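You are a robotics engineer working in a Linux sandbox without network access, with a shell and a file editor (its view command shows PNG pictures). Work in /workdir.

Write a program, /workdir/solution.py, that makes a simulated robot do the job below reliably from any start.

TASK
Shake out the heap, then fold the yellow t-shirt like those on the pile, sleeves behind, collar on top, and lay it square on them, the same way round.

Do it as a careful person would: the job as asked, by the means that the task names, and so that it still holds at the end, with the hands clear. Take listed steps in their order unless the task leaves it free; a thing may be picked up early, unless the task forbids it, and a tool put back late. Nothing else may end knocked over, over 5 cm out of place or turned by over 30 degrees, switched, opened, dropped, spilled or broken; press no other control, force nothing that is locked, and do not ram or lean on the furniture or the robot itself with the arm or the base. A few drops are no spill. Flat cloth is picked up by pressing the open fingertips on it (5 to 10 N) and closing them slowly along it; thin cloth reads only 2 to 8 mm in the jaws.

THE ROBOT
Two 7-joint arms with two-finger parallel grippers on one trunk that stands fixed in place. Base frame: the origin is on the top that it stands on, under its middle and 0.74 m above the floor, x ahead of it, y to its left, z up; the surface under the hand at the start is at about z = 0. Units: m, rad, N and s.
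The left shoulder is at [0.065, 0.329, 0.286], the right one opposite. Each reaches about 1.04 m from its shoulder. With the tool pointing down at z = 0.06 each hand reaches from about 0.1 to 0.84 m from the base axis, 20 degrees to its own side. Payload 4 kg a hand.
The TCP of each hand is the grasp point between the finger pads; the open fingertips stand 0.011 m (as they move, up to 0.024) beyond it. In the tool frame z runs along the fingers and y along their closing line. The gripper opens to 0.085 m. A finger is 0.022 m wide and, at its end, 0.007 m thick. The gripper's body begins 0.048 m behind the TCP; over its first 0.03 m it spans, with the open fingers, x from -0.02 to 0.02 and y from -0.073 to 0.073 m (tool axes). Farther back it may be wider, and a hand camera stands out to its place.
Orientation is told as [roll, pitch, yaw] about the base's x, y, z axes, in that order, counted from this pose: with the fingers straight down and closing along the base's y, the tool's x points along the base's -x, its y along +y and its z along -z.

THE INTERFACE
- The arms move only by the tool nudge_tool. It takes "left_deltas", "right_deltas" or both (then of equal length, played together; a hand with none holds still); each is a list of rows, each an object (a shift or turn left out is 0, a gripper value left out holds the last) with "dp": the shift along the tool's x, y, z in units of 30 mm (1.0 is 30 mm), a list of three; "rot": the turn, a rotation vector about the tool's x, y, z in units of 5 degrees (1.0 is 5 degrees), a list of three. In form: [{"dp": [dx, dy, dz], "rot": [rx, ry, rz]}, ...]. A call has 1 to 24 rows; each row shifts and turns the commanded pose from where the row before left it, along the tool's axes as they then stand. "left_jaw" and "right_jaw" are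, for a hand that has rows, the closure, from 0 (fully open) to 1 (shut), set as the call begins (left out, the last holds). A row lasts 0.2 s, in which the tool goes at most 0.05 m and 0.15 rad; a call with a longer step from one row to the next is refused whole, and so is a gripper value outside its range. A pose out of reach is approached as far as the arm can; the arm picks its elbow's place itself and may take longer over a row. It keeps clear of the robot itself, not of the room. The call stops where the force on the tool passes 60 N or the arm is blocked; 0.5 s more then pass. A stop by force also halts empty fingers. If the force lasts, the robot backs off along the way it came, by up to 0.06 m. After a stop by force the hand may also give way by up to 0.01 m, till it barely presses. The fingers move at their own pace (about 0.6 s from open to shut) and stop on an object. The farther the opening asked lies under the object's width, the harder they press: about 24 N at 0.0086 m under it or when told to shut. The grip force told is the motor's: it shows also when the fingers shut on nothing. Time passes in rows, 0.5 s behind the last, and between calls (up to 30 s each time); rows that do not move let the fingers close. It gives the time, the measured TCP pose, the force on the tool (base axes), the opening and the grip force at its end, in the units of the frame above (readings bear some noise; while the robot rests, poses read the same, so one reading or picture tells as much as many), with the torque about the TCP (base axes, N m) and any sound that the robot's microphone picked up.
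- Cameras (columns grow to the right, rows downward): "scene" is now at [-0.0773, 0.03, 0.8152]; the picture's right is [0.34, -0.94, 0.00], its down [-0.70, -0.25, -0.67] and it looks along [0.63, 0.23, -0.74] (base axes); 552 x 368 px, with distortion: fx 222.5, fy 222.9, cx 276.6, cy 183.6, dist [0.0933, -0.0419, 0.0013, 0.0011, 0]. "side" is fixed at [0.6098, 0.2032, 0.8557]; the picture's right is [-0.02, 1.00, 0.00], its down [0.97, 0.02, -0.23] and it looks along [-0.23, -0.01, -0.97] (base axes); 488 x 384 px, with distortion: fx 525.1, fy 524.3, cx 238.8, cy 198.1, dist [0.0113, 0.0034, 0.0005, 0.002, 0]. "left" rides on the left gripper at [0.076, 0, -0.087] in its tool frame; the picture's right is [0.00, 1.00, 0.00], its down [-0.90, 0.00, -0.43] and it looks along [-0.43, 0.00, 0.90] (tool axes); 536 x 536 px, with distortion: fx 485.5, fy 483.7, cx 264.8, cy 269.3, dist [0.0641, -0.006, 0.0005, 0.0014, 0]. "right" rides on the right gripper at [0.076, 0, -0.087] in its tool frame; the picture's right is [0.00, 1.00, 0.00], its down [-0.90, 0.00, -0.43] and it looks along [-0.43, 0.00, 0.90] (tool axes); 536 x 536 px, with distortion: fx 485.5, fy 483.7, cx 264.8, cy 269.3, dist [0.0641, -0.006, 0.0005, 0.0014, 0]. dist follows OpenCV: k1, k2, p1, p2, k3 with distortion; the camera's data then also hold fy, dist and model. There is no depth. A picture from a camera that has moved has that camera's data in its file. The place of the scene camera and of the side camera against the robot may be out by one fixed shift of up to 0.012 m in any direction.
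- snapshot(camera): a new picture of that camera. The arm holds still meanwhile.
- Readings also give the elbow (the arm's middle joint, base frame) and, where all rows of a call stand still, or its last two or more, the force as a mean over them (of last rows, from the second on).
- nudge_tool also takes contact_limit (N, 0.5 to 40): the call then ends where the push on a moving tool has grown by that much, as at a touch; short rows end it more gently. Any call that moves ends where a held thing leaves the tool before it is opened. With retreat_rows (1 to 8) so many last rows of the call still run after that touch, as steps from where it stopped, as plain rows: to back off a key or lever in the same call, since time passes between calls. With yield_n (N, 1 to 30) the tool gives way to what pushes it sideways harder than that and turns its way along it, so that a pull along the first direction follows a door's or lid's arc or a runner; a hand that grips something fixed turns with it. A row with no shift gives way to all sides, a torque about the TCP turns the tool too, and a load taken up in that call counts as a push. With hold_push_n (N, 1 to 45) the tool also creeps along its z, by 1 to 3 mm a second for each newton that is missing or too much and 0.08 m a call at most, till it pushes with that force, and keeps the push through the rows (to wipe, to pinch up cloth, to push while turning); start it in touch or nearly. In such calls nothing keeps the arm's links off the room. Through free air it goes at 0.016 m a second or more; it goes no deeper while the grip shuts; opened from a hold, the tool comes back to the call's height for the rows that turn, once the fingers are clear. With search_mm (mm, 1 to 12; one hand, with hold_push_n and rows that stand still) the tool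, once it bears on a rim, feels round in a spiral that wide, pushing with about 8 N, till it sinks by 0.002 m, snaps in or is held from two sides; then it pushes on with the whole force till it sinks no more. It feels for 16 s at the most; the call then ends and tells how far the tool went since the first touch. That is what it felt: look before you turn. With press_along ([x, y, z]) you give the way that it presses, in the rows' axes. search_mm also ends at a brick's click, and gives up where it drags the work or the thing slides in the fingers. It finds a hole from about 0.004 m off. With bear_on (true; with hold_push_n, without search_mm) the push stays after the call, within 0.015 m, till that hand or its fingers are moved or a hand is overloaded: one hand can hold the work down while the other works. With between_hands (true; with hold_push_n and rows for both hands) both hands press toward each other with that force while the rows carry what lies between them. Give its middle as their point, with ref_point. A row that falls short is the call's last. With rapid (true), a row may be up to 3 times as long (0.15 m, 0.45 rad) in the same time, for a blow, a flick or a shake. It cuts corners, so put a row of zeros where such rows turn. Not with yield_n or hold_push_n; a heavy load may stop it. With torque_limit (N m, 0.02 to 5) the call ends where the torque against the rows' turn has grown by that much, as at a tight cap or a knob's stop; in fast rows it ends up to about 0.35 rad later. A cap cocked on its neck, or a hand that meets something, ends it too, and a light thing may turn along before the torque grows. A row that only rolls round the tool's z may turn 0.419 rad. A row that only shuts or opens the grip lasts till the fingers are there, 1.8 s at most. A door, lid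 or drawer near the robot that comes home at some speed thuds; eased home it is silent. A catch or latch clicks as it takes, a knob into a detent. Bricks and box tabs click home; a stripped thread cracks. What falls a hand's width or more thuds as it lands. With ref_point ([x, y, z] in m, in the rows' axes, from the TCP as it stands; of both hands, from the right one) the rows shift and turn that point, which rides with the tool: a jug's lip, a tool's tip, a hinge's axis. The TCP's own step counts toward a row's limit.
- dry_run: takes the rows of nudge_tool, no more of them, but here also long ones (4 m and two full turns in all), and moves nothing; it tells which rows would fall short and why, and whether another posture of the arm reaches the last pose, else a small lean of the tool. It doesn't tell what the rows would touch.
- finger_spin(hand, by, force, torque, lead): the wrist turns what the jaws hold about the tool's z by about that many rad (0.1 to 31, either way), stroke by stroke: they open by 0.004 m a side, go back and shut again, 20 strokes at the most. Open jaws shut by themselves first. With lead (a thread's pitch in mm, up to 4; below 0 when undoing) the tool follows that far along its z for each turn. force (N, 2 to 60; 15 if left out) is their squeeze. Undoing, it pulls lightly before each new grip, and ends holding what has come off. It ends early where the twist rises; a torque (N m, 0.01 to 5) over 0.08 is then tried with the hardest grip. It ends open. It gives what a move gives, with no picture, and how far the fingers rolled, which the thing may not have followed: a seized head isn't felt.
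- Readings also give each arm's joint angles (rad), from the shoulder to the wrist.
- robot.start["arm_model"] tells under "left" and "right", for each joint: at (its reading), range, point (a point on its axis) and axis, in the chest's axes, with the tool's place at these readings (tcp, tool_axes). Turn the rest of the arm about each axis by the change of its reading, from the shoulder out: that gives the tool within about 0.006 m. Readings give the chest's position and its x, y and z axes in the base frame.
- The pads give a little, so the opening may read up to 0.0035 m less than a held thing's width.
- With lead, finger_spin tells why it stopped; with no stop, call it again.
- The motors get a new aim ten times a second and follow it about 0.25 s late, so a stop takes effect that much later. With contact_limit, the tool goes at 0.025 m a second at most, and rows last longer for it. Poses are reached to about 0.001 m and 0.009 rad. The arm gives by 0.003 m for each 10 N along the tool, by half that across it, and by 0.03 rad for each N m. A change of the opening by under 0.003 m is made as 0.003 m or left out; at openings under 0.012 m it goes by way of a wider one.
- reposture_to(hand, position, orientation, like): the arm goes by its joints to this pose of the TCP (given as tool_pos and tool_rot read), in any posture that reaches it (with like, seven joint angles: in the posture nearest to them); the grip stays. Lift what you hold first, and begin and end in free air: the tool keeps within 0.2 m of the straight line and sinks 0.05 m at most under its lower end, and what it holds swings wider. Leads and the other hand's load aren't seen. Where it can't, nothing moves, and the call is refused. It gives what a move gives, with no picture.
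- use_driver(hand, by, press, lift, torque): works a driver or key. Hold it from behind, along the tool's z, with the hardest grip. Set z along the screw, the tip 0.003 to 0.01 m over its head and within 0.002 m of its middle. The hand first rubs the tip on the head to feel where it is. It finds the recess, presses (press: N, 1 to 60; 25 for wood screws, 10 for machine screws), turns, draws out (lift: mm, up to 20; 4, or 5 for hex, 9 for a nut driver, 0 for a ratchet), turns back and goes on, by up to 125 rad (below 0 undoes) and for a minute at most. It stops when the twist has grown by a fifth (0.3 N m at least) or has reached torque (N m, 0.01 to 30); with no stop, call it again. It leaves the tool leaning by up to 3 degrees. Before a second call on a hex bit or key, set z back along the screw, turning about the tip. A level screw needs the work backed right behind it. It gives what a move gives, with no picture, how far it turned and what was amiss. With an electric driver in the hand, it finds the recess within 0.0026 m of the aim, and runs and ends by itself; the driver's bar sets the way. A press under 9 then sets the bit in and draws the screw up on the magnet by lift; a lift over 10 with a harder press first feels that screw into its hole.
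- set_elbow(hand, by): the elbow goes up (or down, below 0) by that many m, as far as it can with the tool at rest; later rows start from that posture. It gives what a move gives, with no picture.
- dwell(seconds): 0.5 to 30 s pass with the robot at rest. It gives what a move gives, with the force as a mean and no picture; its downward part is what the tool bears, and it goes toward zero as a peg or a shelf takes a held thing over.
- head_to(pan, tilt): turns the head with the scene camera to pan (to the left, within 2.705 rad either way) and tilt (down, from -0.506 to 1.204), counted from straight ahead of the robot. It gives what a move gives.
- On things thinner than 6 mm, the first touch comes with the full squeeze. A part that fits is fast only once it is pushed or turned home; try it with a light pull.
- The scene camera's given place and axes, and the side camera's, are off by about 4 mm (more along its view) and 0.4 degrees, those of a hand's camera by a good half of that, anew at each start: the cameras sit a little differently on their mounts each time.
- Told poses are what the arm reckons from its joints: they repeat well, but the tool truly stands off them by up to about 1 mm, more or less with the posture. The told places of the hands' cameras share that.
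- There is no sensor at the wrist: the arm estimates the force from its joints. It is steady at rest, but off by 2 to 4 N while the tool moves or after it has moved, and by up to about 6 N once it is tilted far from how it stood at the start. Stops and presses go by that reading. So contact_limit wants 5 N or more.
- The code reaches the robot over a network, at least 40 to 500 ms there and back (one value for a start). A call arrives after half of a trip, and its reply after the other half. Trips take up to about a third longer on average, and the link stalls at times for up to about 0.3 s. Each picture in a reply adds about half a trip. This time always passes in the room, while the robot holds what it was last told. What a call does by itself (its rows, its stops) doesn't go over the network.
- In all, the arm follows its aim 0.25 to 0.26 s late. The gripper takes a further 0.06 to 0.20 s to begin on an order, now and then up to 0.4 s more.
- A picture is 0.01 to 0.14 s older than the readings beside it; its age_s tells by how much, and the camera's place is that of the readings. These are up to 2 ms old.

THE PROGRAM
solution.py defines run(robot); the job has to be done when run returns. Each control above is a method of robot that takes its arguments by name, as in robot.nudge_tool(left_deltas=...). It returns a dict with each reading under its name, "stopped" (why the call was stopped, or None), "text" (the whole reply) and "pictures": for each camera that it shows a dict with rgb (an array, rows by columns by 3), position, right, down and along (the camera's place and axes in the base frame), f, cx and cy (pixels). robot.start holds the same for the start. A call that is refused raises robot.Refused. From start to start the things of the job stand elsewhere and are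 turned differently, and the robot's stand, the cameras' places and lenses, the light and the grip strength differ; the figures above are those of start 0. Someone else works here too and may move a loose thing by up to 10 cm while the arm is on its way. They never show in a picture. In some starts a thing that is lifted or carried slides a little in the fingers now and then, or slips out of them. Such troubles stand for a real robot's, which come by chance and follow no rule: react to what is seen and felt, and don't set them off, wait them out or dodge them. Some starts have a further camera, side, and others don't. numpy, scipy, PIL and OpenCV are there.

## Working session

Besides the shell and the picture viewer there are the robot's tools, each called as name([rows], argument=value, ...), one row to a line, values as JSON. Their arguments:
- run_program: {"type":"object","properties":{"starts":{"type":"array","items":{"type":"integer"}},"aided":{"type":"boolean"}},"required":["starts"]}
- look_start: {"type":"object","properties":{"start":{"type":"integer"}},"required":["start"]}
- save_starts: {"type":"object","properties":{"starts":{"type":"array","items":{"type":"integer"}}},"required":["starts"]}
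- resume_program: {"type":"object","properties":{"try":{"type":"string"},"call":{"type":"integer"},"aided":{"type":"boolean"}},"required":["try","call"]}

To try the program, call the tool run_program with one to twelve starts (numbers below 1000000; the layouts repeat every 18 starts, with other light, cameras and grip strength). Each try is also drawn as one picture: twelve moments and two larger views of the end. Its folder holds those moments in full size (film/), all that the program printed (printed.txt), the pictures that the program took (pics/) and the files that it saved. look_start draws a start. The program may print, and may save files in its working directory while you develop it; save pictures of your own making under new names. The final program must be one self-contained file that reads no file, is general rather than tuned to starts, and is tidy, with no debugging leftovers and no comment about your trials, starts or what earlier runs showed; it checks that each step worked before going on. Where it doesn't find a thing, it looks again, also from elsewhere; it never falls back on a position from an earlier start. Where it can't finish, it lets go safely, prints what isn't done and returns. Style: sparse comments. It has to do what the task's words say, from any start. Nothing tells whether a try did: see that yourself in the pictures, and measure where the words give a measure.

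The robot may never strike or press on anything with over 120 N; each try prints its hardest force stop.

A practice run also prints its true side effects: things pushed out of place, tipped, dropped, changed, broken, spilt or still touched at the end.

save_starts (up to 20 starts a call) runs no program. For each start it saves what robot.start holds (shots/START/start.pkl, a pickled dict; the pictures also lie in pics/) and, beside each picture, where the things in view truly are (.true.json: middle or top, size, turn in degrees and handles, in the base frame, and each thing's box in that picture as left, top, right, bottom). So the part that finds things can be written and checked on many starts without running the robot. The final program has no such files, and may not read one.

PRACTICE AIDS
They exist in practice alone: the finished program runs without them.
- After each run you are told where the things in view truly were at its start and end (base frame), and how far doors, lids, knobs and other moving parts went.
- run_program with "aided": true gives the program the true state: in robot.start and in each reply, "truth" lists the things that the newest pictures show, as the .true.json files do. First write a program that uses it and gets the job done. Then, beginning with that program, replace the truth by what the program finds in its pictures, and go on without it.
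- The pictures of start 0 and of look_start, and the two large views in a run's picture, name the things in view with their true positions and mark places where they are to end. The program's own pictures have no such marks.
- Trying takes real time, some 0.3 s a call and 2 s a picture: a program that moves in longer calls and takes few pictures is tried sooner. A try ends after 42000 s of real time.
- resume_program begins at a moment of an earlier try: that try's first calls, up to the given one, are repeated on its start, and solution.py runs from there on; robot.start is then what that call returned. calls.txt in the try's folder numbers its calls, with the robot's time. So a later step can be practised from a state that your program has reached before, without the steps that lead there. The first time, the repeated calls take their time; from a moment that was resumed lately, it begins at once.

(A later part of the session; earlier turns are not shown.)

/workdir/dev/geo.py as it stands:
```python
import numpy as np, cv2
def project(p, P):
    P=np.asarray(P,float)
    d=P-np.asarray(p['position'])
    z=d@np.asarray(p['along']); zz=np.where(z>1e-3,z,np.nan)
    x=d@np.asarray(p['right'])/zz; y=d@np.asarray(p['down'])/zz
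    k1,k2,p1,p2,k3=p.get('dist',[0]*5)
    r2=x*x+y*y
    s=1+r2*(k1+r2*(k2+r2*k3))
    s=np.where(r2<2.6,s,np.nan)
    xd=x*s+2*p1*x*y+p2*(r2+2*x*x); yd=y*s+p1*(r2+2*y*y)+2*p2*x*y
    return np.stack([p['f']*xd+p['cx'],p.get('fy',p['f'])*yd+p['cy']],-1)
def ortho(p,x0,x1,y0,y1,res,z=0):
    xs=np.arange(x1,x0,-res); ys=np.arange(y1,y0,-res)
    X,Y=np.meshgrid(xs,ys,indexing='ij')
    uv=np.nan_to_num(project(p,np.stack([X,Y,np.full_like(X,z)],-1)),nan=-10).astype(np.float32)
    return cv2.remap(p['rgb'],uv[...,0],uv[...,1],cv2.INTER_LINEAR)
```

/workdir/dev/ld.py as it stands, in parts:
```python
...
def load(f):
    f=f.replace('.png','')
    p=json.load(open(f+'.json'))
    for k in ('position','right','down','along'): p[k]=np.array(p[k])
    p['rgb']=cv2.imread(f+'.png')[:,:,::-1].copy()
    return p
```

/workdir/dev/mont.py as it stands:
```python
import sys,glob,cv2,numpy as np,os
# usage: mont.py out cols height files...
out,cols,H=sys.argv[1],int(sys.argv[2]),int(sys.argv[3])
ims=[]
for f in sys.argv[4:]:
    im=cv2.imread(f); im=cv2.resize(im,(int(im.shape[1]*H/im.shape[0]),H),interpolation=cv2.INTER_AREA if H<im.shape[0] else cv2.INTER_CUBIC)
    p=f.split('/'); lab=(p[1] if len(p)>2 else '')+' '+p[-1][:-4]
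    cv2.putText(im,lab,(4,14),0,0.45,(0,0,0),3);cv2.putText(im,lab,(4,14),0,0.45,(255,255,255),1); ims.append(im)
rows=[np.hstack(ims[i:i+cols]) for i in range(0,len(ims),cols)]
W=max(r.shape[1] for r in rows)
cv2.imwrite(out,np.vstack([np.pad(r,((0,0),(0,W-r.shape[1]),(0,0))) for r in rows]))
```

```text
      l [0.614, 0.2191, 0.1727] e[1, 1, -1] yaw169 lean[0, 0] F[0.6, 1.0, -0.8] w0.0299 g0.1 q[0.71, 0.92, 1.13, 1.28, -0.82, 1.42, 0.55]
      r [0.5424, -0.145, 0.1717] e[0, 0, -2] yaw-191 lean[0, 0] F[-1.0, -0.3, 0.1] w0.0296 g0.0 q[0.68, 0.64, 0.53, 1.48, -0.35, 1.11, -0.27]
[31.8|1232] look
      l [0.4011, 0.2235, 0.4442] e[0, 0, 0] yaw180 lean[0, -6] F[3.0, -0.2, -1.2] w0.0853 g0.1 q[1.37, 0.3, 1.62, 1.36, -0.41, 1.81, 0.16]
      r [0.4016, -0.0814, 0.4422] e[0, 0, -2] yaw-180 lean[0, 6] F[-0.3, -0.6, -0.2] w0.0848 g0.1 q[0.92, 0.23, 0.5, 1.18, -0.21, 1.7, -0.47]
[35.0|1242] aside
      l [0.3489, 0.5495, 0.3222] e[-1, -1, -2] yaw180 lean[0, 0] F[2.6, -2.7, -2.4] w0.0853 g0.1 q[1.44, -0.28, 1.87, 1.69, 0.27, 1.37, 0.38]
      r [0.3499, -0.5507, 0.3207] e[0, -1, -3] yaw-180 lean[0, 0] F[-0.6, -1.5, 0.1] w0.0848 g0.0 q[0.19, 0.2, 1.04, 1.69, -0.18, 1.36, 0.87]
   truth {'centre': [0.479, 0.081, 0.008], 'top_z': 0.047, 'own_corners': [[0.319, 0.272, 0.002], [0.263, -0.022, 0.011], [0.535, -0.155, 0.011], [0.596, 0.226, 0.021]], 'lies_open': 0.69, 'neck': [0.471, 0.084, 0.002]}

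start 177: the program ran to its end; ended at 38 s after 20 calls; force stops 0; side effects: none; picture: runs/006_start177/film.png
truly, at the start (base frame, m): yellow t-shirt middle [0.576, 0.07, 0.032], its own corners (two of the hem, then the upper outer ends) [[0.498, 0.061, 0.001], [0.569, 0.073, 0.001], [0.631, -0.025, 0.001], [0.517, 0.144, 0.001]], the middle of its top edge [0.662, 0.052, 0.005], 21% lying open; folded blue t-shirt middle [0.37, -0.275, 0.041], turned -65.0 degrees; folded red t-shirt middle [0.373, -0.282, 0.02], turned -66.0 degrees; washing board middle [0.371, -0.277, 0.005], turned -66.0 degrees; purple towel middle [0.598, 0.323, 0.016], its own corners [[0.53, 0.197, 0.001], [0.693, 0.219, 0.012], [0.653, 0.426, 0.001], [0.509, 0.428, 0.001]], 29% lying open
truly, at the end (base frame, m): yellow t-shirt middle [0.479, 0.076, 0.009], its own corners (two of the hem, then the upper outer ends) [[0.331, 0.249, 0.002], [0.285, -0.058, 0.01], [0.469, -0.148, 0.002], [0.597, 0.235, 0.02]], the middle of its top edge [0.438, 0.097, 0.003], 64% lying open; noodle machine crank middle [0.424, 0.844, 0.187], turned to 0.0 degrees (shut 0.0, open 360.0); folded blue t-shirt middle [0.37, -0.275, 0.041], turned -65.0 degrees; folded red t-shirt middle [0.373, -0.282, 0.02], turned -66.0 degrees; washing board middle [0.371, -0.277, 0.005], turned -66.0 degrees
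truly, parts that move: noodle machine crank turns from 0 (shut) to 360 (open) degrees: 0 at the start, 0 to 0 on the way, 0 at the end
q[0.98, -0.27, 0.26, 1.85, 0.15, 1.05, -1.2]
   truth {'centre': [0.397, 0.094, 0.303], 'top_z': 0.405, 'own_corners': [[0.405, 0.229, 0.127], [0.369, -0.062, 0.131], [0.363, -0.136, 0.336], [0.442, 0.264, 0.387]], 'lies_open': 0.17, 'neck': [0.416, 0.098, 0.255]}
[22.4|977] shake
      l [0.4267, 0.2641, 0.4164] e[-1, 0, 0] yaw155 lean[28, -5] F[-2.8, 0.1, -0.2] w0.0028 g36.6 q[2.05, 0.42, 2.45, 1.83, -0.56, 1.24, 0.9]
      r [0.3553, -0.1265, 0.415] e[1, 0, -1] yaw-205 lean[24, 16] F[0.3, 0.9, 0.0] w0.0015 g37.1 q[0.96, -0.27, 0.25, 1.85, 0.13, 1.05, -1.18]
   truth {'centre': [0.398, 0.094, 0.302], 'top_z': 0.405, 'own_corners': [[0.405, 0.231, 0.125], [0.364, -0.063, 0.13], [0.364, -0.137, 0.336], [0.443, 0.264, 0.387]], 'lies_open': 0.17, 'neck': [0.418, 0.098, 0.254]}
[28.5|1176] lay
      l [0.6085, 0.2291, 0.0325] e[-1, 0, 1] yaw155 lean[-23, 5] F[-0.5, -0.7, 2.8] w0.0028 g36.4 q[0.48, 1.32, 1.01, 0.81, -0.83, 1.74, 0.62]
      r [0.5372, -0.1534, 0.0297] e[0, 1, -2] yaw-205 lean[-28, 6] F[-0.5, 1.7, 0.8] w0.0013 g36.6 q[0.37, 1.12, 0.33, 1.05, -0.46, 1.51, -0.44]
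[29.8|1214] open
      l [0.6086, 0.2299, 0.0401] e[-1, 1, 0] yaw155 lean[-23, 5] F[0.8, 0.8, -1.6] w0.03 g0.0 q[0.48, 1.31, 1.01, 0.81, -0.82, 1.75, 0.62]
      r [0.5371, -0.1537, 0.0393] e[0, 0, -1] yaw-205 lean[-28, 6] F[0.4, -0.9, -0.2] w0.0304 g0.1 q[0.37, 1.1, 0.33, 1.05, -0.46, 1.52, -0.44]
[31.4|1245] away
      l [0.6141, 0.2292, 0.1733] e[-1, 1, 0] yaw155 lean[0, 0] F[-1.5, -0.1, -1.2] w0.03 g0.1 q[0.71, 0.93, 1.16, 1.29, -0.84, 1.43, 0.83]
      r [0.5404, -0.1551, 0.1725] e[0, 0, -1] yaw-205 lean[0, 0] F[-0.2, 1.2, -0.4] w0.0304 g0.0 q[0.63, 0.62, 0.47, 1.5, -0.31, 1.1, -0.53]
[33.7|1250] look
      l [0.4011, 0.2228, 0.4438] e[0, 0, 0] yaw180 lean[0, -6] F[-0.6, 0.1, 0.9] w0.0853 g0.1 q[1.35, 0.4, 1.74, 1.36, -0.5, 1.87, 0.27]
      r [0.4012, -0.0818, 0.4422] e[0, 0, -2] yaw-180 lean[0, 6] F[1.2, 0.7, 0.6] w0.0853 g0.0 q[0.84, 0.23, 0.38, 1.18, -0.18, 1.71, -0.49]
[36.7|1260] aside
      l [0.3495, 0.5497, 0.3223] e[-1, 0, -1] yaw180 lean[0, -1] F[-0.1, 1.0, 0.0] w0.0853 g0.1 q[0.39, 0.3, 1.37, 1.69, -0.3, 1.41, 1.02]
      r [0.3496, -0.5506, 0.3197] e[0, -1, -4] yaw-180 lean[0, 0] F[-0.4, 1.4, -1.0] w0.0853 g0.1 q[0.13, 0.18, 0.95, 1.68, -0.16, 1.36, 0.85]
   truth {'centre': [0.479, 0.076, 0.009], 'top_z': 0.049, 'own_corners': [[0.331, 0.249, 0.002], [0.285, -0.058, 0.01], [0.469, -0.148, 0.002], [0.597, 0.235, 0.02]], 'lies_open': 0.64, 'neck': [0.438, 0.097, 0.003]}

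start 195: the program ran to its end; ended at 36 s after 20 calls; force stops 0; side effects: none; picture: runs/006_start195/film.png
truly, at the start (base frame, m): yellow t-shirt middle [0.576, 0.07, 0.032], its own corners (two of the hem, then the upper outer ends) [[0.498, 0.061, 0.001], [0.569, 0.073, 0.001], [0.631, -0.025, 0.001], [0.517, 0.144, 0.001]], the middle of its top edge [0.662, 0.052, 0.005], 21% lying open; folded blue t-shirt middle [0.37, -0.275, 0.041], turned -65.0 degrees; purple towel middle [0.598, 0.323, 0.016], its own corners [[0.53, 0.197, 0.001], [0.693, 0.219, 0.012], [0.653, 0.426, 0.001], [0.509, 0.428, 0.001]], 29% lying open; folded red t-shirt middle [0.373, -0.282, 0.02], turned -66.0 degrees; washing board middle [0.371, -0.277, 0.005], turned -66.0 degrees
truly, at the end (base frame, m): yellow t-shirt middle [0.147, 0.067, 0.022], its own corners (two of the hem, then the upper outer ends) [[0.114, 0.158, 0.002], [0.122, -0.085, 0.001], [0.176, -0.126, 0.001], [0.202, 0.276, 0.01]], the middle of its top edge [0.19, 0.079, 0.002], 30% lying open; noodle machine crank middle [0.424, 0.844, 0.187], turned to 0.0 degrees (shut 0.0, open 360.0); folded blue t-shirt middle [0.37, -0.275, 0.041], turned -65.0 degrees; folded red t-shirt middle [0.373, -0.282, 0.02], turned -66.0 degrees; washing board middle [0.371, -0.277, 0.005], turned -66.0 degrees
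truly, parts that move: noodle machine crank turns from 0 (shut) to 360 (open) degrees: 0 at the start, 0 to 0 on the way, 0 at the end
.077], [0.359, -0.112, 0.142], [0.39, -0.124, 0.356], [0.435, 0.238, 0.348]], 'lies_open': 0.18, 'neck': [0.424, 0.126, 0.332]}
[19.5|657] shake
      l [0.4242, 0.2506, 0.4355] e[0, 1, -1] yaw178 lean[28, -6] F[-0.6, -2.6, 1.5] w0.0026 g41.8 q[2.04, 0.44, 2.46, 1.77, -0.58, 1.31, 0.48]
      r [0.3578, -0.1127, 0.4357] e[0, 0, -1] yaw-167 lean[23, 17] F[1.3, -0.2, -2.1] w0.0017 g41.8 q[0.71, -0.23, 0.06, 1.76, 0.02, 1.1, -0.43]
   truth {'centre': [0.39, 0.077, 0.3], 'top_z': 0.424, 'own_corners': [[0.384, 0.167, 0.074], [0.37, -0.116, 0.142], [0.388, -0.123, 0.355], [0.433, 0.24, 0.347]], 'lies_open': 0.17, 'neck': [0.426, 0.127, 0.33]}
[23.4|836] lay left hand out of reach, approached as far as the arm can: row 6 (row 6: joint 3 at its end (1 is at the shoulder); short by 0.022 m and 0.017 rad)
      l [0.1997, 0.2946, 0.4072] e[0, 0, 0] yaw178 lean[17, -4] F[-0.6, -0.8, -0.7] w0.0026 g41.5 q[1.83, 0.77, 3.06, 1.96, -0.39, 1.89, 1.15]
      r [0.115, -0.0635, 0.4032] e[0, 0, 0] yaw-167 lean[4, 17] F[1.0, 1.0, 0.6] w0.0017 g42.1 q[0.82, -0.35, -0.31, 1.84, -0.18, 1.33, -0.89]
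[24.8|886] open
      l [0.1999, 0.2945, 0.4163] e[0, 0, 0] yaw178 lean[18, -5] F[0.0, -1.4, -2.7] w0.0297 g0.0 q[1.81, 0.76, 3.06, 1.94, -0.4, 1.92, 1.16]
      r [0.1154, -0.0637, 0.4124] e[0, 0, 0] yaw-167 lean[4, 17] F[0.9, 1.7, 0.1] w0.0297 g0.0 q[0.82, -0.35, -0.31, 1.81, -0.18, 1.36, -0.89]
[28.9|917] away
      l [0.6116, 0.2118, 0.174] e[-1, -1, 0] yaw178 lean[0, 0] F[-0.9, -0.4, -1.1] w0.0297 g0.1 q[0.78, 1.03, 1.37, 1.29, -1.0, 1.55, 0.48]
      r [0.5437, -0.1414, 0.1745] e[0, -1, 1] yaw-167 lean[0, 0] F[0.3, 1.1, 0.0] w0.0297 g0.1 q[0.56, 0.62, 0.31, 1.46, -0.2, 1.09, 0.01]
[30.7|924] look
      l [0.4011, 0.2235, 0.4454] e[0, 0, 1] yaw180 lean[0, -6] F[-0.1, -1.1, -0.9] w0.0851 g0.0 q[1.31, 0.49, 1.86, 1.35, -0.6, 1.94, 0.39]
      r [0.4014, -0.0815, 0.4452] e[0, 0, 1] yaw-180 lean[0, 6] F[0.2, -0.9, -1.4] w0.0848 g0.1 q[0.81, 0.23, 0.34, 1.17, -0.16, 1.71, -0.5]
[34.6|939] aside
      l [0.3505, 0.5494, 0.3227] e[1, -1, -1] yaw180 lean[0, 0] F[-0.8, -2.8, -0.5] w0.0851 g0.0 q[0.41, 0.32, 1.42, 1.68, -0.32, 1.42, 1.05]
      r [0.3525, -0.549, 0.3257] e[3, 1, 2] yaw-180 lean[0, 0] F[0.2, -0.4, 0.4] w0.0848 g0.1 q[0.08, 0.17, 0.86, 1.67, -0.13, 1.36, 0.8]
   truth {'centre': [0.147, 0.067, 0.022], 'top_z': 0.068, 'own_corners': [[0.114, 0.158, 0.002], [0.122, -0.085, 0.001], [0.176, -0.126, 0.001], [0.202, 0.276, 0.01]], 'lies_open': 0.3, 'neck': [0.19, 0.079, 0.002]}

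start 213: the program ran to its end; ended at 34 s after 20 calls; force stops 0; side effects: none; picture: runs/006_start213/film.png
truly, at the start (base frame, m): yellow t-shirt middle [0.576, 0.07, 0.032], its own corners (two of the hem, then the upper outer ends) [[0.498, 0.061, 0.001], [0.569, 0.073, 0.001], [0.631, -0.025, 0.001], [0.517, 0.144, 0.001]], the middle of its top edge [0.662, 0.052, 0.005], 21% lying open; folded blue t-shirt middle [0.37, -0.275, 0.041], turned -65.0 degrees; folded red t-shirt middle [0.373, -0.282, 0.02], turned -66.0 degrees; washing board middle [0.371, -0.277, 0.005], turned -66.0 degrees; purple towel middle [0.598, 0.323, 0.016], its own corners [[0.53, 0.197, 0.001], [0.693, 0.219, 0.012], [0.653, 0.426, 0.001], [0.509, 0.428, 0.001]], 29% lying open
truly, at the end (base frame, m): yellow t-shirt middle [0.448, 0.056, 0.009], its own corners (two of the hem, then the upper outer ends) [[0.273, 0.226, 0.004], [0.243, -0.067, 0.002], [0.531, -0.168, 0.001], [0.592, 0.251, 0.015]], the middle of its top edge [0.458, 0.049, 0.002], 69% lying open; noodle machine crank middle [0.424, 0.844, 0.187], turned to 0.0 degrees (shut 0.0, open 360.0); folded blue t-shirt middle [0.37, -0.275, 0.041], turned -65.0 degrees; folded red t-shirt middle [0.373, -0.282, 0.02], turned -66.0 degrees; washing board middle [0.371, -0.277, 0.005], turned -66.0 degrees
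truly, parts that move: noodle machine crank turns from 0 (shut) to 360 (open) degrees: 0 at the start, 0 to 0 on the way, 0 at the end
w0.0024 g36.0 q[1.19, -0.31, 0.42, 1.99, 0.25, 0.95, -1.04]
   truth {'centre': [0.402, 0.065, 0.229], 'top_z': 0.373, 'own_corners': [[0.416, 0.199, 0.033], [0.365, -0.097, 0.045], [0.368, -0.132, 0.354], [0.449, 0.276, 0.343]], 'lies_open': 0.2, 'neck': [0.437, 0.04, 0.247]}
[19.4|618] shake
      l [0.4289, 0.2736, 0.3777] e[0, 0, 1] yaw169 lean[28, -4] F[0.1, 1.2, 0.7] w0.0021 g35.6 q[1.92, 0.47, 2.39, 1.95, -0.65, 1.17, 0.8]
      r [0.3523, -0.1373, 0.3758] e[0, -1, -1] yaw-191 lean[24, 16] F[-0.7, -2.2, 2.4] w0.0024 g35.6 q[1.05, -0.3, 0.32, 1.99, 0.2, 0.94, -0.98]
   truth {'centre': [0.404, 0.065, 0.228], 'top_z': 0.373, 'own_corners': [[0.426, 0.197, 0.031], [0.372, -0.099, 0.044], [0.368, -0.132, 0.355], [0.449, 0.277, 0.344]], 'lies_open': 0.2, 'neck': [0.437, 0.052, 0.228]}
[24.7|821] lay
      l [0.6106, 0.2385, 0.032] e[-1, 0, 1] yaw169 lean[-23, 5] F[-1.8, 0.7, 3.3] w0.0021 g35.6 q[0.46, 1.31, 0.96, 0.81, -0.78, 1.72, 0.38]
      r [0.5368, -0.1647, 0.0299] e[2, -1, -1] yaw-191 lean[-28, 6] F[-1.9, -4.5, 5.7] w0.0024 g35.4 q[0.36, 1.12, 0.34, 1.07, -0.46, 1.51, -0.17]
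[26.0|912] open
      l [0.6105, 0.2387, 0.0404] e[-1, 0, 0] yaw169 lean[-23, 6] F[-0.8, 1.4, -0.9] w0.0301 g0.1 q[0.46, 1.3, 0.96, 0.8, -0.77, 1.73, 0.38]
      r [0.5358, -0.1642, 0.0375] e[1, 0, -3] yaw-191 lean[-28, 5] F[0.5, -4.9, 0.9] w0.0304 g0.1 q[0.36, 1.1, 0.34, 1.07, -0.46, 1.52, -0.17]
[27.8|959] away
      l [0.6165, 0.2374, 0.174] e[-1, 0, 0] yaw169 lean[0, 0] F[0.3, 1.0, 0.3] w0.0301 g0.0 q[0.67, 0.91, 1.1, 1.28, -0.79, 1.4, 0.56]
      r [0.5388, -0.1646, 0.1713] e[0, 0, -2] yaw-191 lean[0, 0] F[-1.0, 0.6, 0.3] w0.0304 g0.0 q[0.63, 0.61, 0.49, 1.52, -0.31, 1.09, -0.26]
[29.9|966] look
      l [0.4015, 0.2239, 0.4445] e[0, 1, 0] yaw180 lean[0, -5] F[-0.2, 1.2, 0.2] w0.0851 g0.0 q[1.35, 0.28, 1.57, 1.35, -0.39, 1.8, 0.14]
      r [0.4013, -0.0819, 0.4418] e[0, 0, -2] yaw-180 lean[0, 6] F[0.1, -2.7, 2.1] w0.0847 g0.1 q[0.9, 0.23, 0.48, 1.18, -0.2, 1.7, -0.47]
[33.6|982] aside
      l [0.3508, 0.5501, 0.3246] e[1, 0, 1] yaw180 lean[0, 0] F[-2.0, -0.2, 0.9] w0.0851 g0.0 q[1.45, -0.3, 1.84, 1.68, 0.3, 1.39, 0.35]
      r [0.3511, -0.5488, 0.3215] e[1, 1, -2] yaw-180 lean[0, 0] F[-0.5, -1.0, 1.6] w0.0847 g0.1 q[0.18, 0.19, 1.0, 1.68, -0.16, 1.36, 0.86]
   truth {'centre': [0.448, 0.056, 0.009], 'top_z': 0.04, 'own_corners': [[0.273, 0.226, 0.004], [0.243, -0.067, 0.002], [0.531, -0.168, 0.001], [0.592, 0.251, 0.015]], 'lies_open': 0.69, 'neck': [0.458, 0.049, 0.002]}
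```

```bash
cd /workdir; ls runs/006_start141/pics; for s in 15 33 51 69 87 105 123 141; do ls runs/006_start$s/pics/*side.png | tr '\n' ' '; echo; done | head -3
python3 dev/mont.py dev/v/a.png 6 245 $(for s in 15 33 51 69 87 105 123 141; do ls runs/006_start$s/pics/*side.png | tail -3; done)
```

```text
000_left.json
000_left.png
000_right.json
000_right.png
000_scene.json
000_scene.png
000_side.json
000_side.png
006_left.json
006_left.png
007_right.json
007_right.png
011_scene.json
011_scene.png
013_scene.json
013_scene.png
020_left.json
020_left.png
021_right.json
021_right.png
023_scene.json
023_scene.png
024_side.json
024_side.png
028_left.json
028_left.png
029_right.json
029_right.png
033_scene.json
033_scene.png
035_scene.json
035_scene.png
042_left.json
042_left.png
043_right.json
043_right.png
045_scene.json
045_scene.png
046_side.json
046_side.png
050_left.json
050_left.png
051_right.json
051_right.png
055_scene.json
055_scene.png
062_left.json
062_left.png
063_right.json
063_right.png
065_scene.json
065_scene.png
066_side.json
066_side.png
runs/006_start15/pics/000_side.png runs/006_start15/pics/024_side.png runs/006_start15/pics/047_side.png runs/006_start15/pics/068_side.png 
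runs/006_start33/pics/000_side.png runs/006_start33/pics/024_side.png runs/006_start33/pics/047_side.png runs/006_start33/pics/068_side.png 
runs/006_start51/pics/000_side.png runs/006_start51/pics/024_side.png runs/006_start51/pics/048_side.png runs/006_start51/pics/070_side.png 
```

View /workdir/dev/v/a.png

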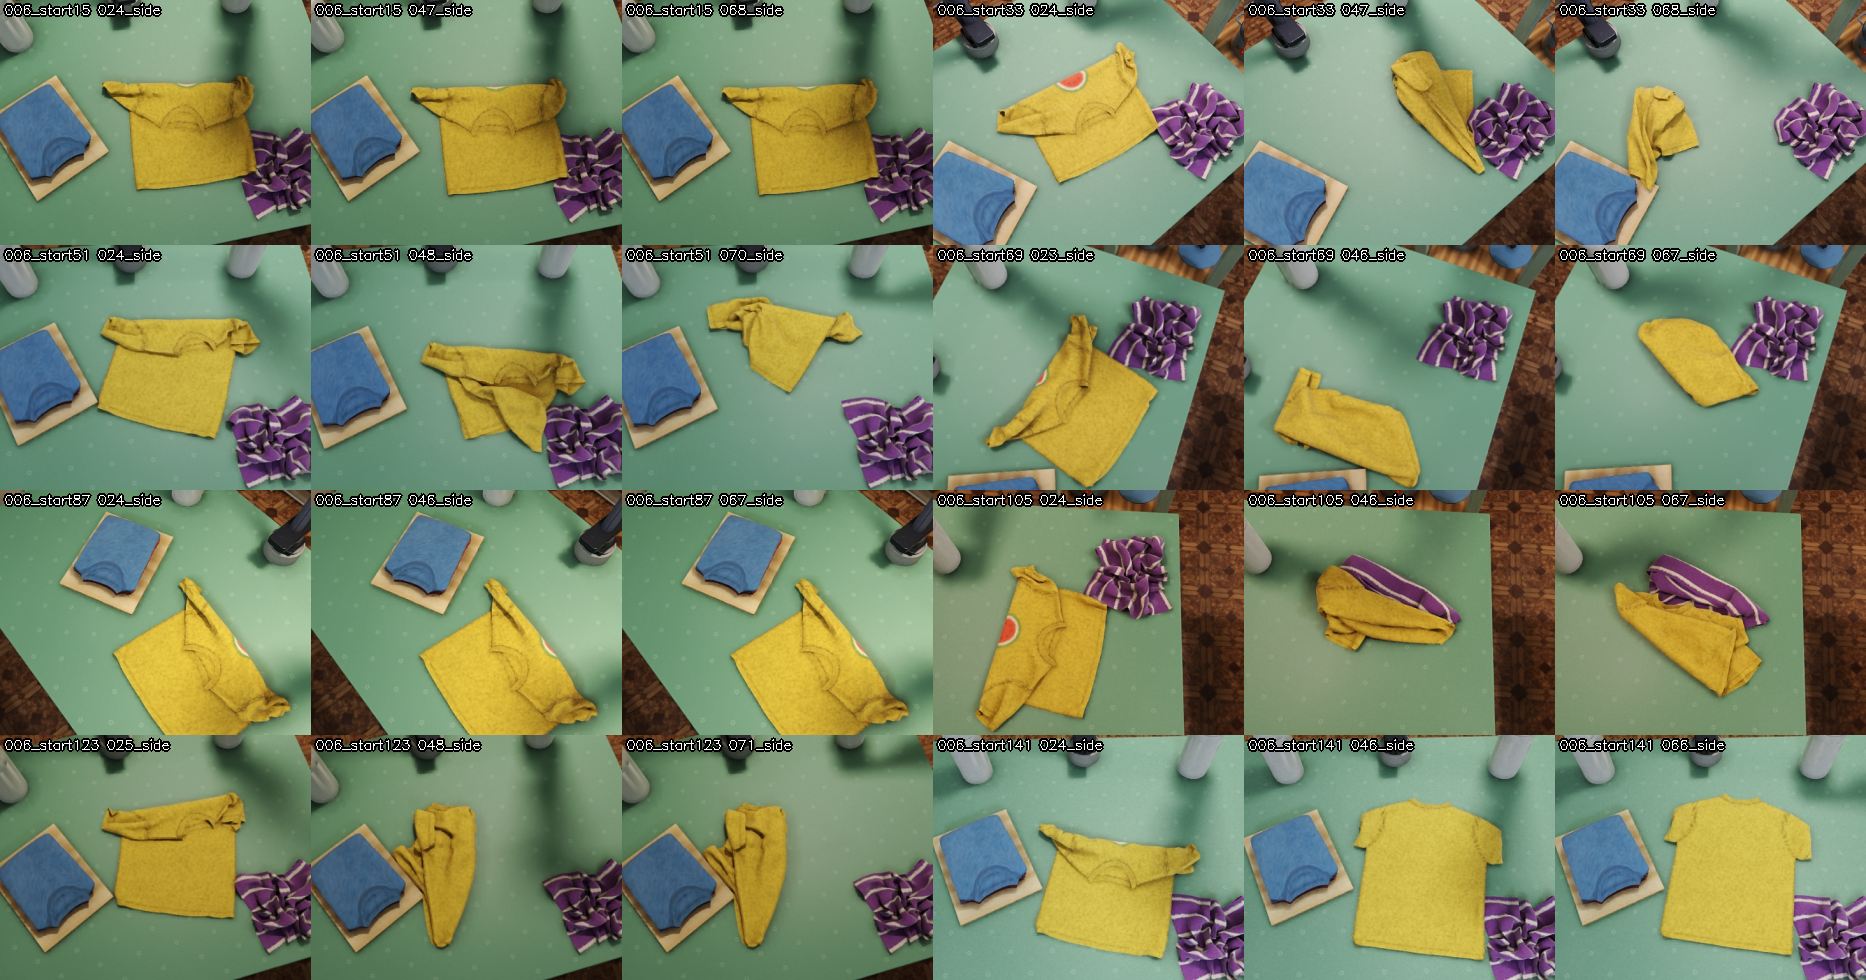

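```bash
cd /workdir; for s in 15 33 51 69 87 105 123 141; do echo "== $s"; awk '/^pinch/{n++} n>=2' runs/006_start$s/printed.txt | grep -A2 -E "\] (down|press|jaw|lift)" | grep -v "^--" | sed -E 's/ q\[.*//; s/lean//' | awk '{ if ($0 ~ /^\[/) printf "\n%s", substr($0,1,50); else printf " |%s", substr($0,7)}' | sed -E 's/\[0\.[0-9]+, -?0\.[0-9]+, /[/g' | head -5; echo; done
```

```text
== 15

[46.1|1389] down |l [0.0272] e[0, 1, 2] yaw267 [0, 0] F[-1.7, 0.8, 8.7] w0.0351 g0.7 |r [0.0247] e[1, 0, 0] yaw-93 [0, 0] F[-0.3, 0.4, 3.5] w0.0348 g1.0
[47.6|1436] press |l [0.0274] e[0, 1, 2] yaw267 [0, 0] F[-2.0, 0.8, 6.6] w0.0351 g0.7 |r [0.0246] e[1, 0, 2] yaw-93 [0, 1] F[-0.1, 0.1, 6.7] w0.0351 g1.0
[55.0|1659] jaw |l [0.0287] e[1, 1, 3] yaw267 [0, 0] F[-0.8, 0.1, 7.3] w0.0 g10.6 |r [0.0253] e[2, 1, 2] yaw-93 [0, 0] F[0.2, 1.2, 7.4] w0.0 g21.8
[59.0|1705] lift |l [0.4833] e[0, 0, -1] yaw259 [27, -8] F[-1.6, -0.3, 0.3] w0.0 g10.1 |r [0.4831] e[0, 1, -4] yaw-101 [22, 18] F[0.5, -1.2, -0.2] w0.0 g21.6

== 33

[37.2|1117] down |l [0.0273] e[1, 0, 3] yaw261 [0, 0] F[-1.0, 0.5, 8.1] w0.0356 g1.2 |r [0.0249] e[1, 0, 0] yaw-99 [0, 0] F[3.0] w0.0356 g0.9
[38.3|1150] press |l [0.0275] e[1, 0, 2] yaw261 [0, 0] F[-0.4, 0.0, 6.9] w0.0356 g0.8 |r [0.0246] e[2, 1, 2] yaw-99 [0, 1] F[6.5] w0.036 g1.7
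[40.0|1201] jaw |l [0.0282] e[1, -1, 2] yaw261 [0, 0] F[-1.1, -0.8, 8.2] w0.0016 g30.5 |r [0.0261] e[2, 2, 3] yaw-99 [0, 0] F[7.8] w0.0 g24.0
[44.4|1291] lift |l [0.4847] e[1, 1, 0] yaw259 [27, -9] F[2.1, -1.0, 0.5] w0.0016 g31.0 |r [0.4836] e[1, -1, -3] yaw-101 [22, 18] F[-0.4, -0.7, 0.0] w0.0 g24.4

== 51

[43.0|1113] down |l [0.0255] e[0, 0, 1] yaw249 [0, 0] F[-1.8, 1.3, 4.4] w0.0353 g0.5 |r [0.0326] e[2, -1, 8] yaw-111 [-1, 0] F[-5.8, -1.2, 21.7] w0.0367 g3.8
[44.3|1155] press |l [0.0253] e[1, 0, 2] yaw249 [0, 0] F[-2.1, 1.8, 6.9] w0.0353 g1.3 |r [0.0327] e[2, -1, 2] yaw-111 [0, 0] F[-2.7, 0.8, 6.4] w0.0357 g0.7
[47.0|1223] jaw |l [0.0263] e[1, -1, 3] yaw249 [0, 0] F[-2.6, 0.7, 8.6] w0.001 g33.6 |r [0.034] e[2, -1, 3] yaw-112 [0, 0] F[-2.1, 0.9, 6.6] w0.0 g26.6
[49.6|1280] lift stopped in row 9 (left hand): the |l [0.3507] e[0, 0, 0] yaw255 [17, -5] F[-1.1, -0.1, -1.5] w0.0 g24.3 |r [0.354] e[0, 0, 0] yaw-105 [14, 11] F[-2.4, 0.6, 0.1] w0.0 g26.9

== 69

[40.0|997] down |l [0.0252] e[0, 0, 1] yaw252 [0, 0] F[-0.6, 0.7, 0.8] w0.0348 g0.7 |r [0.0268] e[0, 0, 2] yaw-108 [0, 0] F[-0.2, -0.1, 3.0] w0.0355 g0.1
[41.4|1034] press |l [0.0246] e[1, 0, 2] yaw252 [0, 0] F[-0.9, 1.3, 7.8] w0.0352 g1.0 |r [0.0263] e[1, 0, 2] yaw-108 [0, 0] F[-0.8, -0.1, 6.7] w0.0359 g0.3
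[44.0|1116] jaw |l [0.0255] e[2, 0, 3] yaw252 [0, 0] F[-1.1, 0.6, 7.4] w0.0 g18.6 |r [0.0275] e[1, 1, 3] yaw-108 [0, 0] F[-0.5, 0.1, 7.9] w0.0037 g25.1
[48.1|1233] lift |l [0.482] e[0, 0, -3] yaw259 [27, -9] F[-0.3, 1.0, 0.8] w0.0 g18.2 |r [0.4856] e[0, 0, -1] yaw-101 [22, 18] F[0.7] w0.0033 g24.7

== 87

[41.7|1222] down |l [0.0255] e[0, 0, 1] yaw264 [0, 0] F[-0.2, -0.1, 5.6] w0.0348 g0.1 |r [0.0248] e[1, -1, 0] yaw-96 [0, 0] F[-0.9, 0.8, 4.4] w0.0348 g0.1
[48.9|1413] jaw |l [0.027] e[0, 1, 2] yaw264 [0, 0] F[-2.8, -0.1, 7.6] w0.0075 g4.3 |r [0.0257] e[1, 0, 1] yaw-96 [0, 0] F[-1.4, 1.2, 4.5] w0.0 g18.4
[50.5|1456] lift stopped in row 4 (left hand): the |l [0.1633] e[0, 0, 0] yaw264 [2, -1] F[-1.3, -0.9, -0.5] w0.0 g13.1 |r [0.1634] e[0, 0, 0] yaw-96 [1, 1] F[-0.2, 1.3, 0.6] w0.0 g18.9
[77.3|1559] down right hand out of reach, approach |l [0.1235] e[0, 0, 0] yaw266 [0, 0] F[-0.9, -1.1, -1.0] w0.0348 g0.1 |r [0.1677] e[0, 0, 0] yaw-99 [0, 0] F[-0.7, 1.1, 1.4] w0.0348 g0.1

== 105

[42.5|1423] down |l [0.0258] e[1, 0, 1] yaw262 [0, 0] F[-3.1, 0.8, 5.0] w0.0348 g1.0 |r [0.0251] e[1, -1, 0] yaw-98 [0, 0] F[0.1, -2.0, 6.0] w0.0352 g1.2
[48.8|1621] jaw |l [0.0271] e[2, 0, 2] yaw261 [0, 0] F[-2.2, 2.1, 7.4] w0.0053 g4.7 |r [0.0261] e[1, 1, 1] yaw-98 [0, 0] F[-1.6, -1.1, 6.5] w0.0 g28.8
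[52.9|1722] lift |l [0.4834] e[1, 1, -1] yaw259 [27, -9] F[-1.1, 0.6, -0.3] w0.0019 g39.8 |r [0.4834] e[1, 0, -4] yaw-101 [22, 18] F[-0.8] w0.0 g28.8
[79.7|2019] down |l [0.03] e[2, 1, 4] yaw303 [-2, 4] F[-1.4, 2.1, 15.3] w0.0355 g2.2 |r [0.0232] e[1, 1, -2] yaw-72 [0, 0] F[1.2, -0.5, 2.1] w0.0343 g0.1

== 123

[45.4|1275] down |l [0.0243] e[1, 0, 0] yaw245 [0, 0] F[-0.3, 0.0, 1.0] w0.035 g0.0 |r [0.0255] e[1, 0, 1] yaw-115 [0, 0] F[-0.2, -2.5, 7.0] w0.0357 g0.9
[46.8|1311] press |l [0.0238] e[1, 0, 2] yaw245 [0, 0] F[-1.3, -0.2, 6.8] w0.0353 g1.1 |r [0.0255] e[1, 0, 2] yaw-115 [0, 0] F[-0.1, -2.5, 7.0] w0.0357 g1.0
[49.8|1384] jaw |l [0.0249] e[2, -1, 3] yaw245 [0, 0] F[-0.5, -1.3, 6.4] w0.0 g25.2 |r [0.0265] e[2, 2, 3] yaw-115 [0, 0] F[-1.0, -1.6, 8.4] w0.0023 g31.6
[54.3|1475] lift |l [0.483] e[1, 1, -2] yaw259 [27, -9] F[-0.8, -0.9, -0.4] w0.0 g24.5 |r [0.485] e[1, 1, -2] yaw-101 [22, 18] F[0.8, -2.1, -2.2] w0.0023 g31.8

== 141

[43.0|1072] down |l [0.0255] e[0, 1, 1] yaw256 [0, 0] F[4.3] w0.0355 g0.2 |r [0.0258] e[1, 0, 1] yaw-103 [0, 0] F[-0.6, -0.7, 5.9] w0.0355 g1.0
[45.3|1146] jaw |l [0.0265] e[0, 1, 1] yaw256 [0, 0] F[-1.1, 0.3, 4.4] w0.0019 g22.1 |r [0.0266] e[1, 1, 2] yaw-103 [0, 0] F[-0.4, 0.5, 6.2] w0.0016 g21.5
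[49.4|1242] lift |l [0.4848] e[0, 0, 0] yaw259 [27, -9] F[1.1, 1.1, -0.1] w0.0019 g21.9 |r [0.4846] e[1, -1, -2] yaw-101 [22, 18] F[1.0] w0.0016 g21.8
[80.5|1528] down |l [0.0273] e[1, 0, 0] yaw276 [-2, 18] F[-0.1, 0.0, 5.0] w0.0348 g0.3 |r [0.0253] e[2, 0, 0] yaw-98 [1, 5] F[7.2] w0.0355 g0.4
```

```bash
cd /workdir; python3 dev/mont.py dev/v/a.png 4 440 $(for s in 15 87 141 123; do ls runs/006_start$s/pics/0{28,29,30}_{left,right}.png 2>/dev/null; done)
```

```text
(no output)
```

View /workdir/dev/v/a.png

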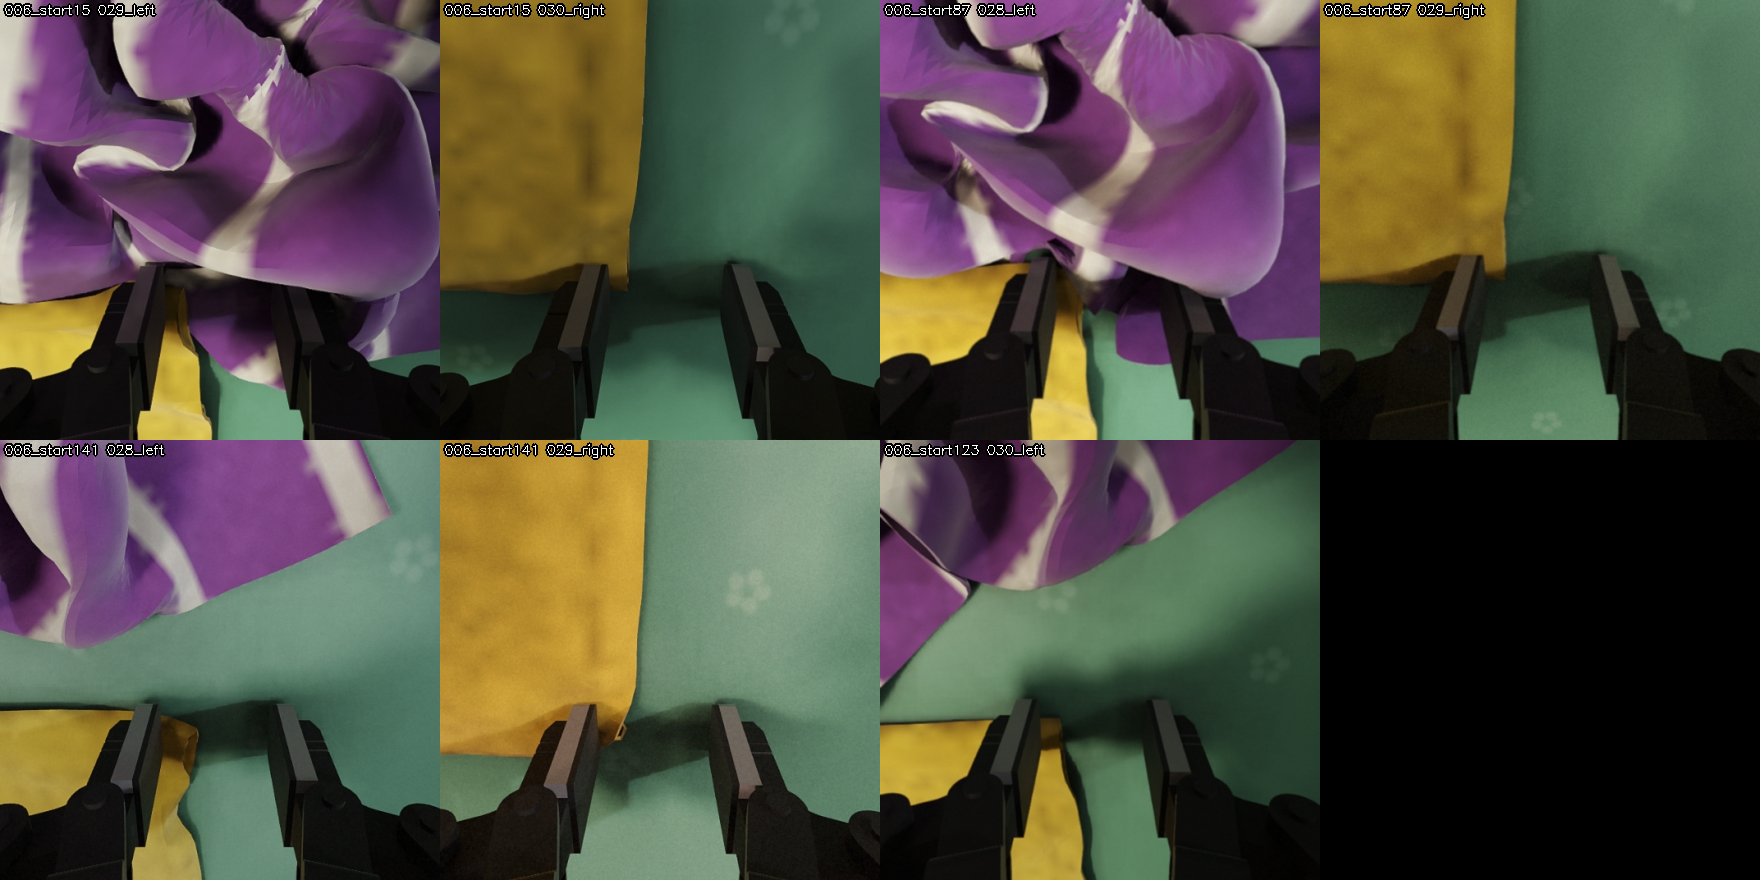

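```bash
cd /workdir/dev; cat > o1.py <<'E'
from geo import *; from ld import *
import sys
ims=[]
for f in sys.argv[1:]:
    p=load(f); im=ortho(p,0.1,0.7,-0.2,0.36,0.001,0.002)[:,:,::-1].copy()
    for x in np.arange(0.1,0.71,0.05): cv2.line(im,(0,int(round((0.7-x)*1000))),(8,int(round((0.7-x)*1000))),(255,255,255),1)
    ims.append(im)
cv2.imwrite('v/a.png',np.hstack(ims))
E
python3 o1.py ../runs/006_start141/pics/042_left ../runs/006_start141/pics/043_right ../runs/006_start141/pics/046_side; grep truth ../runs/006_start141/printed.txt
```

```text
   truth {'centre': [0.401, 0.063, 0.231], 'top_z': 0.374, 'own_corners': [[0.411, 0.195, 0.033], [0.357, -0.098, 0.049], [0.367, -0.132, 0.354], [0.446, 0.268, 0.344]], 'lies_open': 0.22, 'neck': [0.444, 0.037, 0.252]}
   truth {'centre': [0.411, 0.062, 0.229], 'top_z': 0.374, 'own_corners': [[0.473, 0.185, 0.039], [0.404, -0.106, 0.05], [0.367, -0.132, 0.354], [0.444, 0.268, 0.344]], 'lies_open': 0.21, 'neck': [0.428, 0.057, 0.223]}
   truth {'centre': [0.415, 0.062, 0.008], 'top_z': 0.042, 'own_corners': [[0.63, 0.166, 0.002], [0.559, -0.13, 0.002], [0.278, -0.128, 0.01], [0.364, 0.3, 0.005]], 'lies_open': 0.67, 'neck': [0.435, 0.059, 0.006]}
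   truth {'centre': [0.407, 0.067, 0.235], 'top_z': 0.474, 'own_corners': [[0.428, 0.211, 0.466], [0.375, -0.072, 0.462], [0.386, -0.107, 0.111], [0.464, 0.229, 0.102]], 'lies_open': 0.15, 'neck': [0.424, 0.057, 0.04]}
   truth {'centre': [0.408, 0.067, 0.234], 'top_z': 0.475, 'own_corners': [[0.428, 0.211, 0.465], [0.375, -0.072, 0.462], [0.397, -0.103, 0.112], [0.475, 0.252, 0.107]], 'lies_open': 0.15, 'neck': [0.43, 0.057, 0.039]}
   truth {'centre': [0.388, 0.069, 0.004], 'top_z': 0.033, 'own_corners': [[0.635, 0.191, 0.004], [0.584, -0.112, 0.004], [0.272, -0.077, 0.001], [0.31, 0.248, 0.001]], 'lies_open': 0.95, 'neck': [0.191, 0.096, 0.002]}
   truth {'centre': [0.373, 0.066, 0.004], 'top_z': 0.032, 'own_corners': [[0.623, 0.185, 0.006], [0.564, -0.121, 0.004], [0.259, -0.078, 0.001], [0.299, 0.244, 0.001]], 'lies_open': 0.96, 'neck': [0.175, 0.095, 0.002]}
   truth {'centre': [0.373, 0.066, 0.004], 'top_z': 0.032, 'own_corners': [[0.623, 0.185, 0.006], [0.564, -0.121, 0.004], [0.259, -0.078, 0.001], [0.299, 0.244, 0.001]], 'lies_open': 0.96, 'neck': [0.175, 0.095, 0.002]}
```

View /workdir/dev/v/a.png

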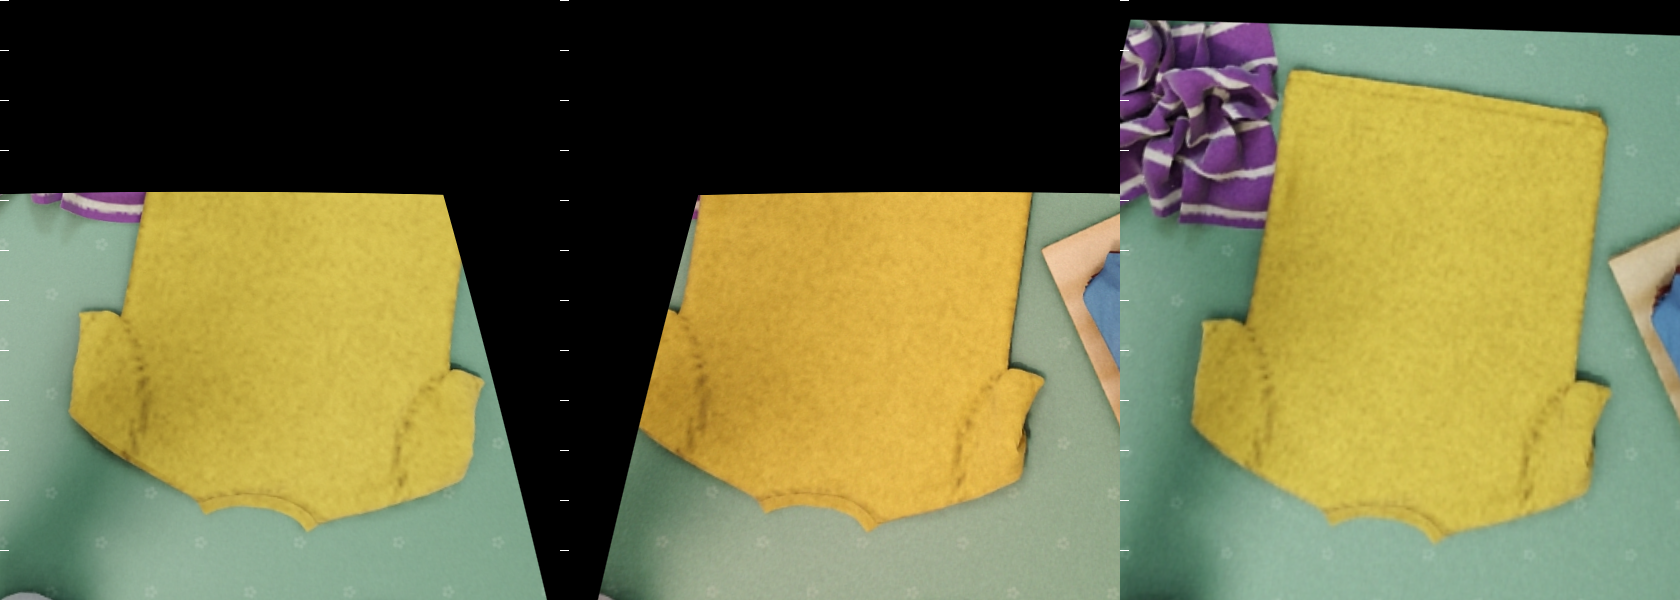

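```bash
cd /workdir/dev; ls ../shots/15 ../shots/15/pics; python3 - <<'E'
import json,glob,math,numpy as np
for s in range(18):
    f=glob.glob(f'../shots/{s}/pics/*side.true.json')+glob.glob(f'../shots/{s}/pics/*scene.true.json')
    T={}
    for g in f:
        j=json.load(open(g)); j=j if isinstance(j,list) else j.get('things',j)
        for t in j: T[t['name']]=t
    y=T['yellow t-shirt']; c=np.array(y['own_corners'])
    a=c[3]-c[2]
    b=T['folded blue t-shirt']; tw=T['purple towel']
    print(s,'heap',y['centre'][:2],'a%.0f'%math.degrees(math.atan2(a[1],a[0])),'pile',b['centre'][:2],b.get('yaw_deg',b.get('turn')), 'towel',tw['centre'][:2],[k for k in T if 'shirt' not in k and 'towel' not in k and 'board' not in k])
print(b)
E
```

```text
../shots/15:
pics
start.pkl

../shots/15/pics:
000_left.json
000_left.png
000_left.true.json
000_right.json
000_right.png
000_right.true.json
000_scene.json
000_scene.png
000_scene.true.json
000_side.json
000_side.png
000_side.true.json
0 heap [0.596, 0.236] a129 pile [0.349, -0.026] None towel [0.598, 0.523] []
1 heap [0.505, 0.145] a62 pile [0.195, 0.133] None towel [0.722, 0.301] []Traceback (most recent call last):
  File "<stdin>", line 10, in <module>
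KeyError: 'purple towel'
```

```bash
cd /workdir; python3 dev/mont.py dev/v/a.png 3 400 runs/006_start141/pics/{011,013,023,033,035,045}_scene.png
```

```text
(no output)
```

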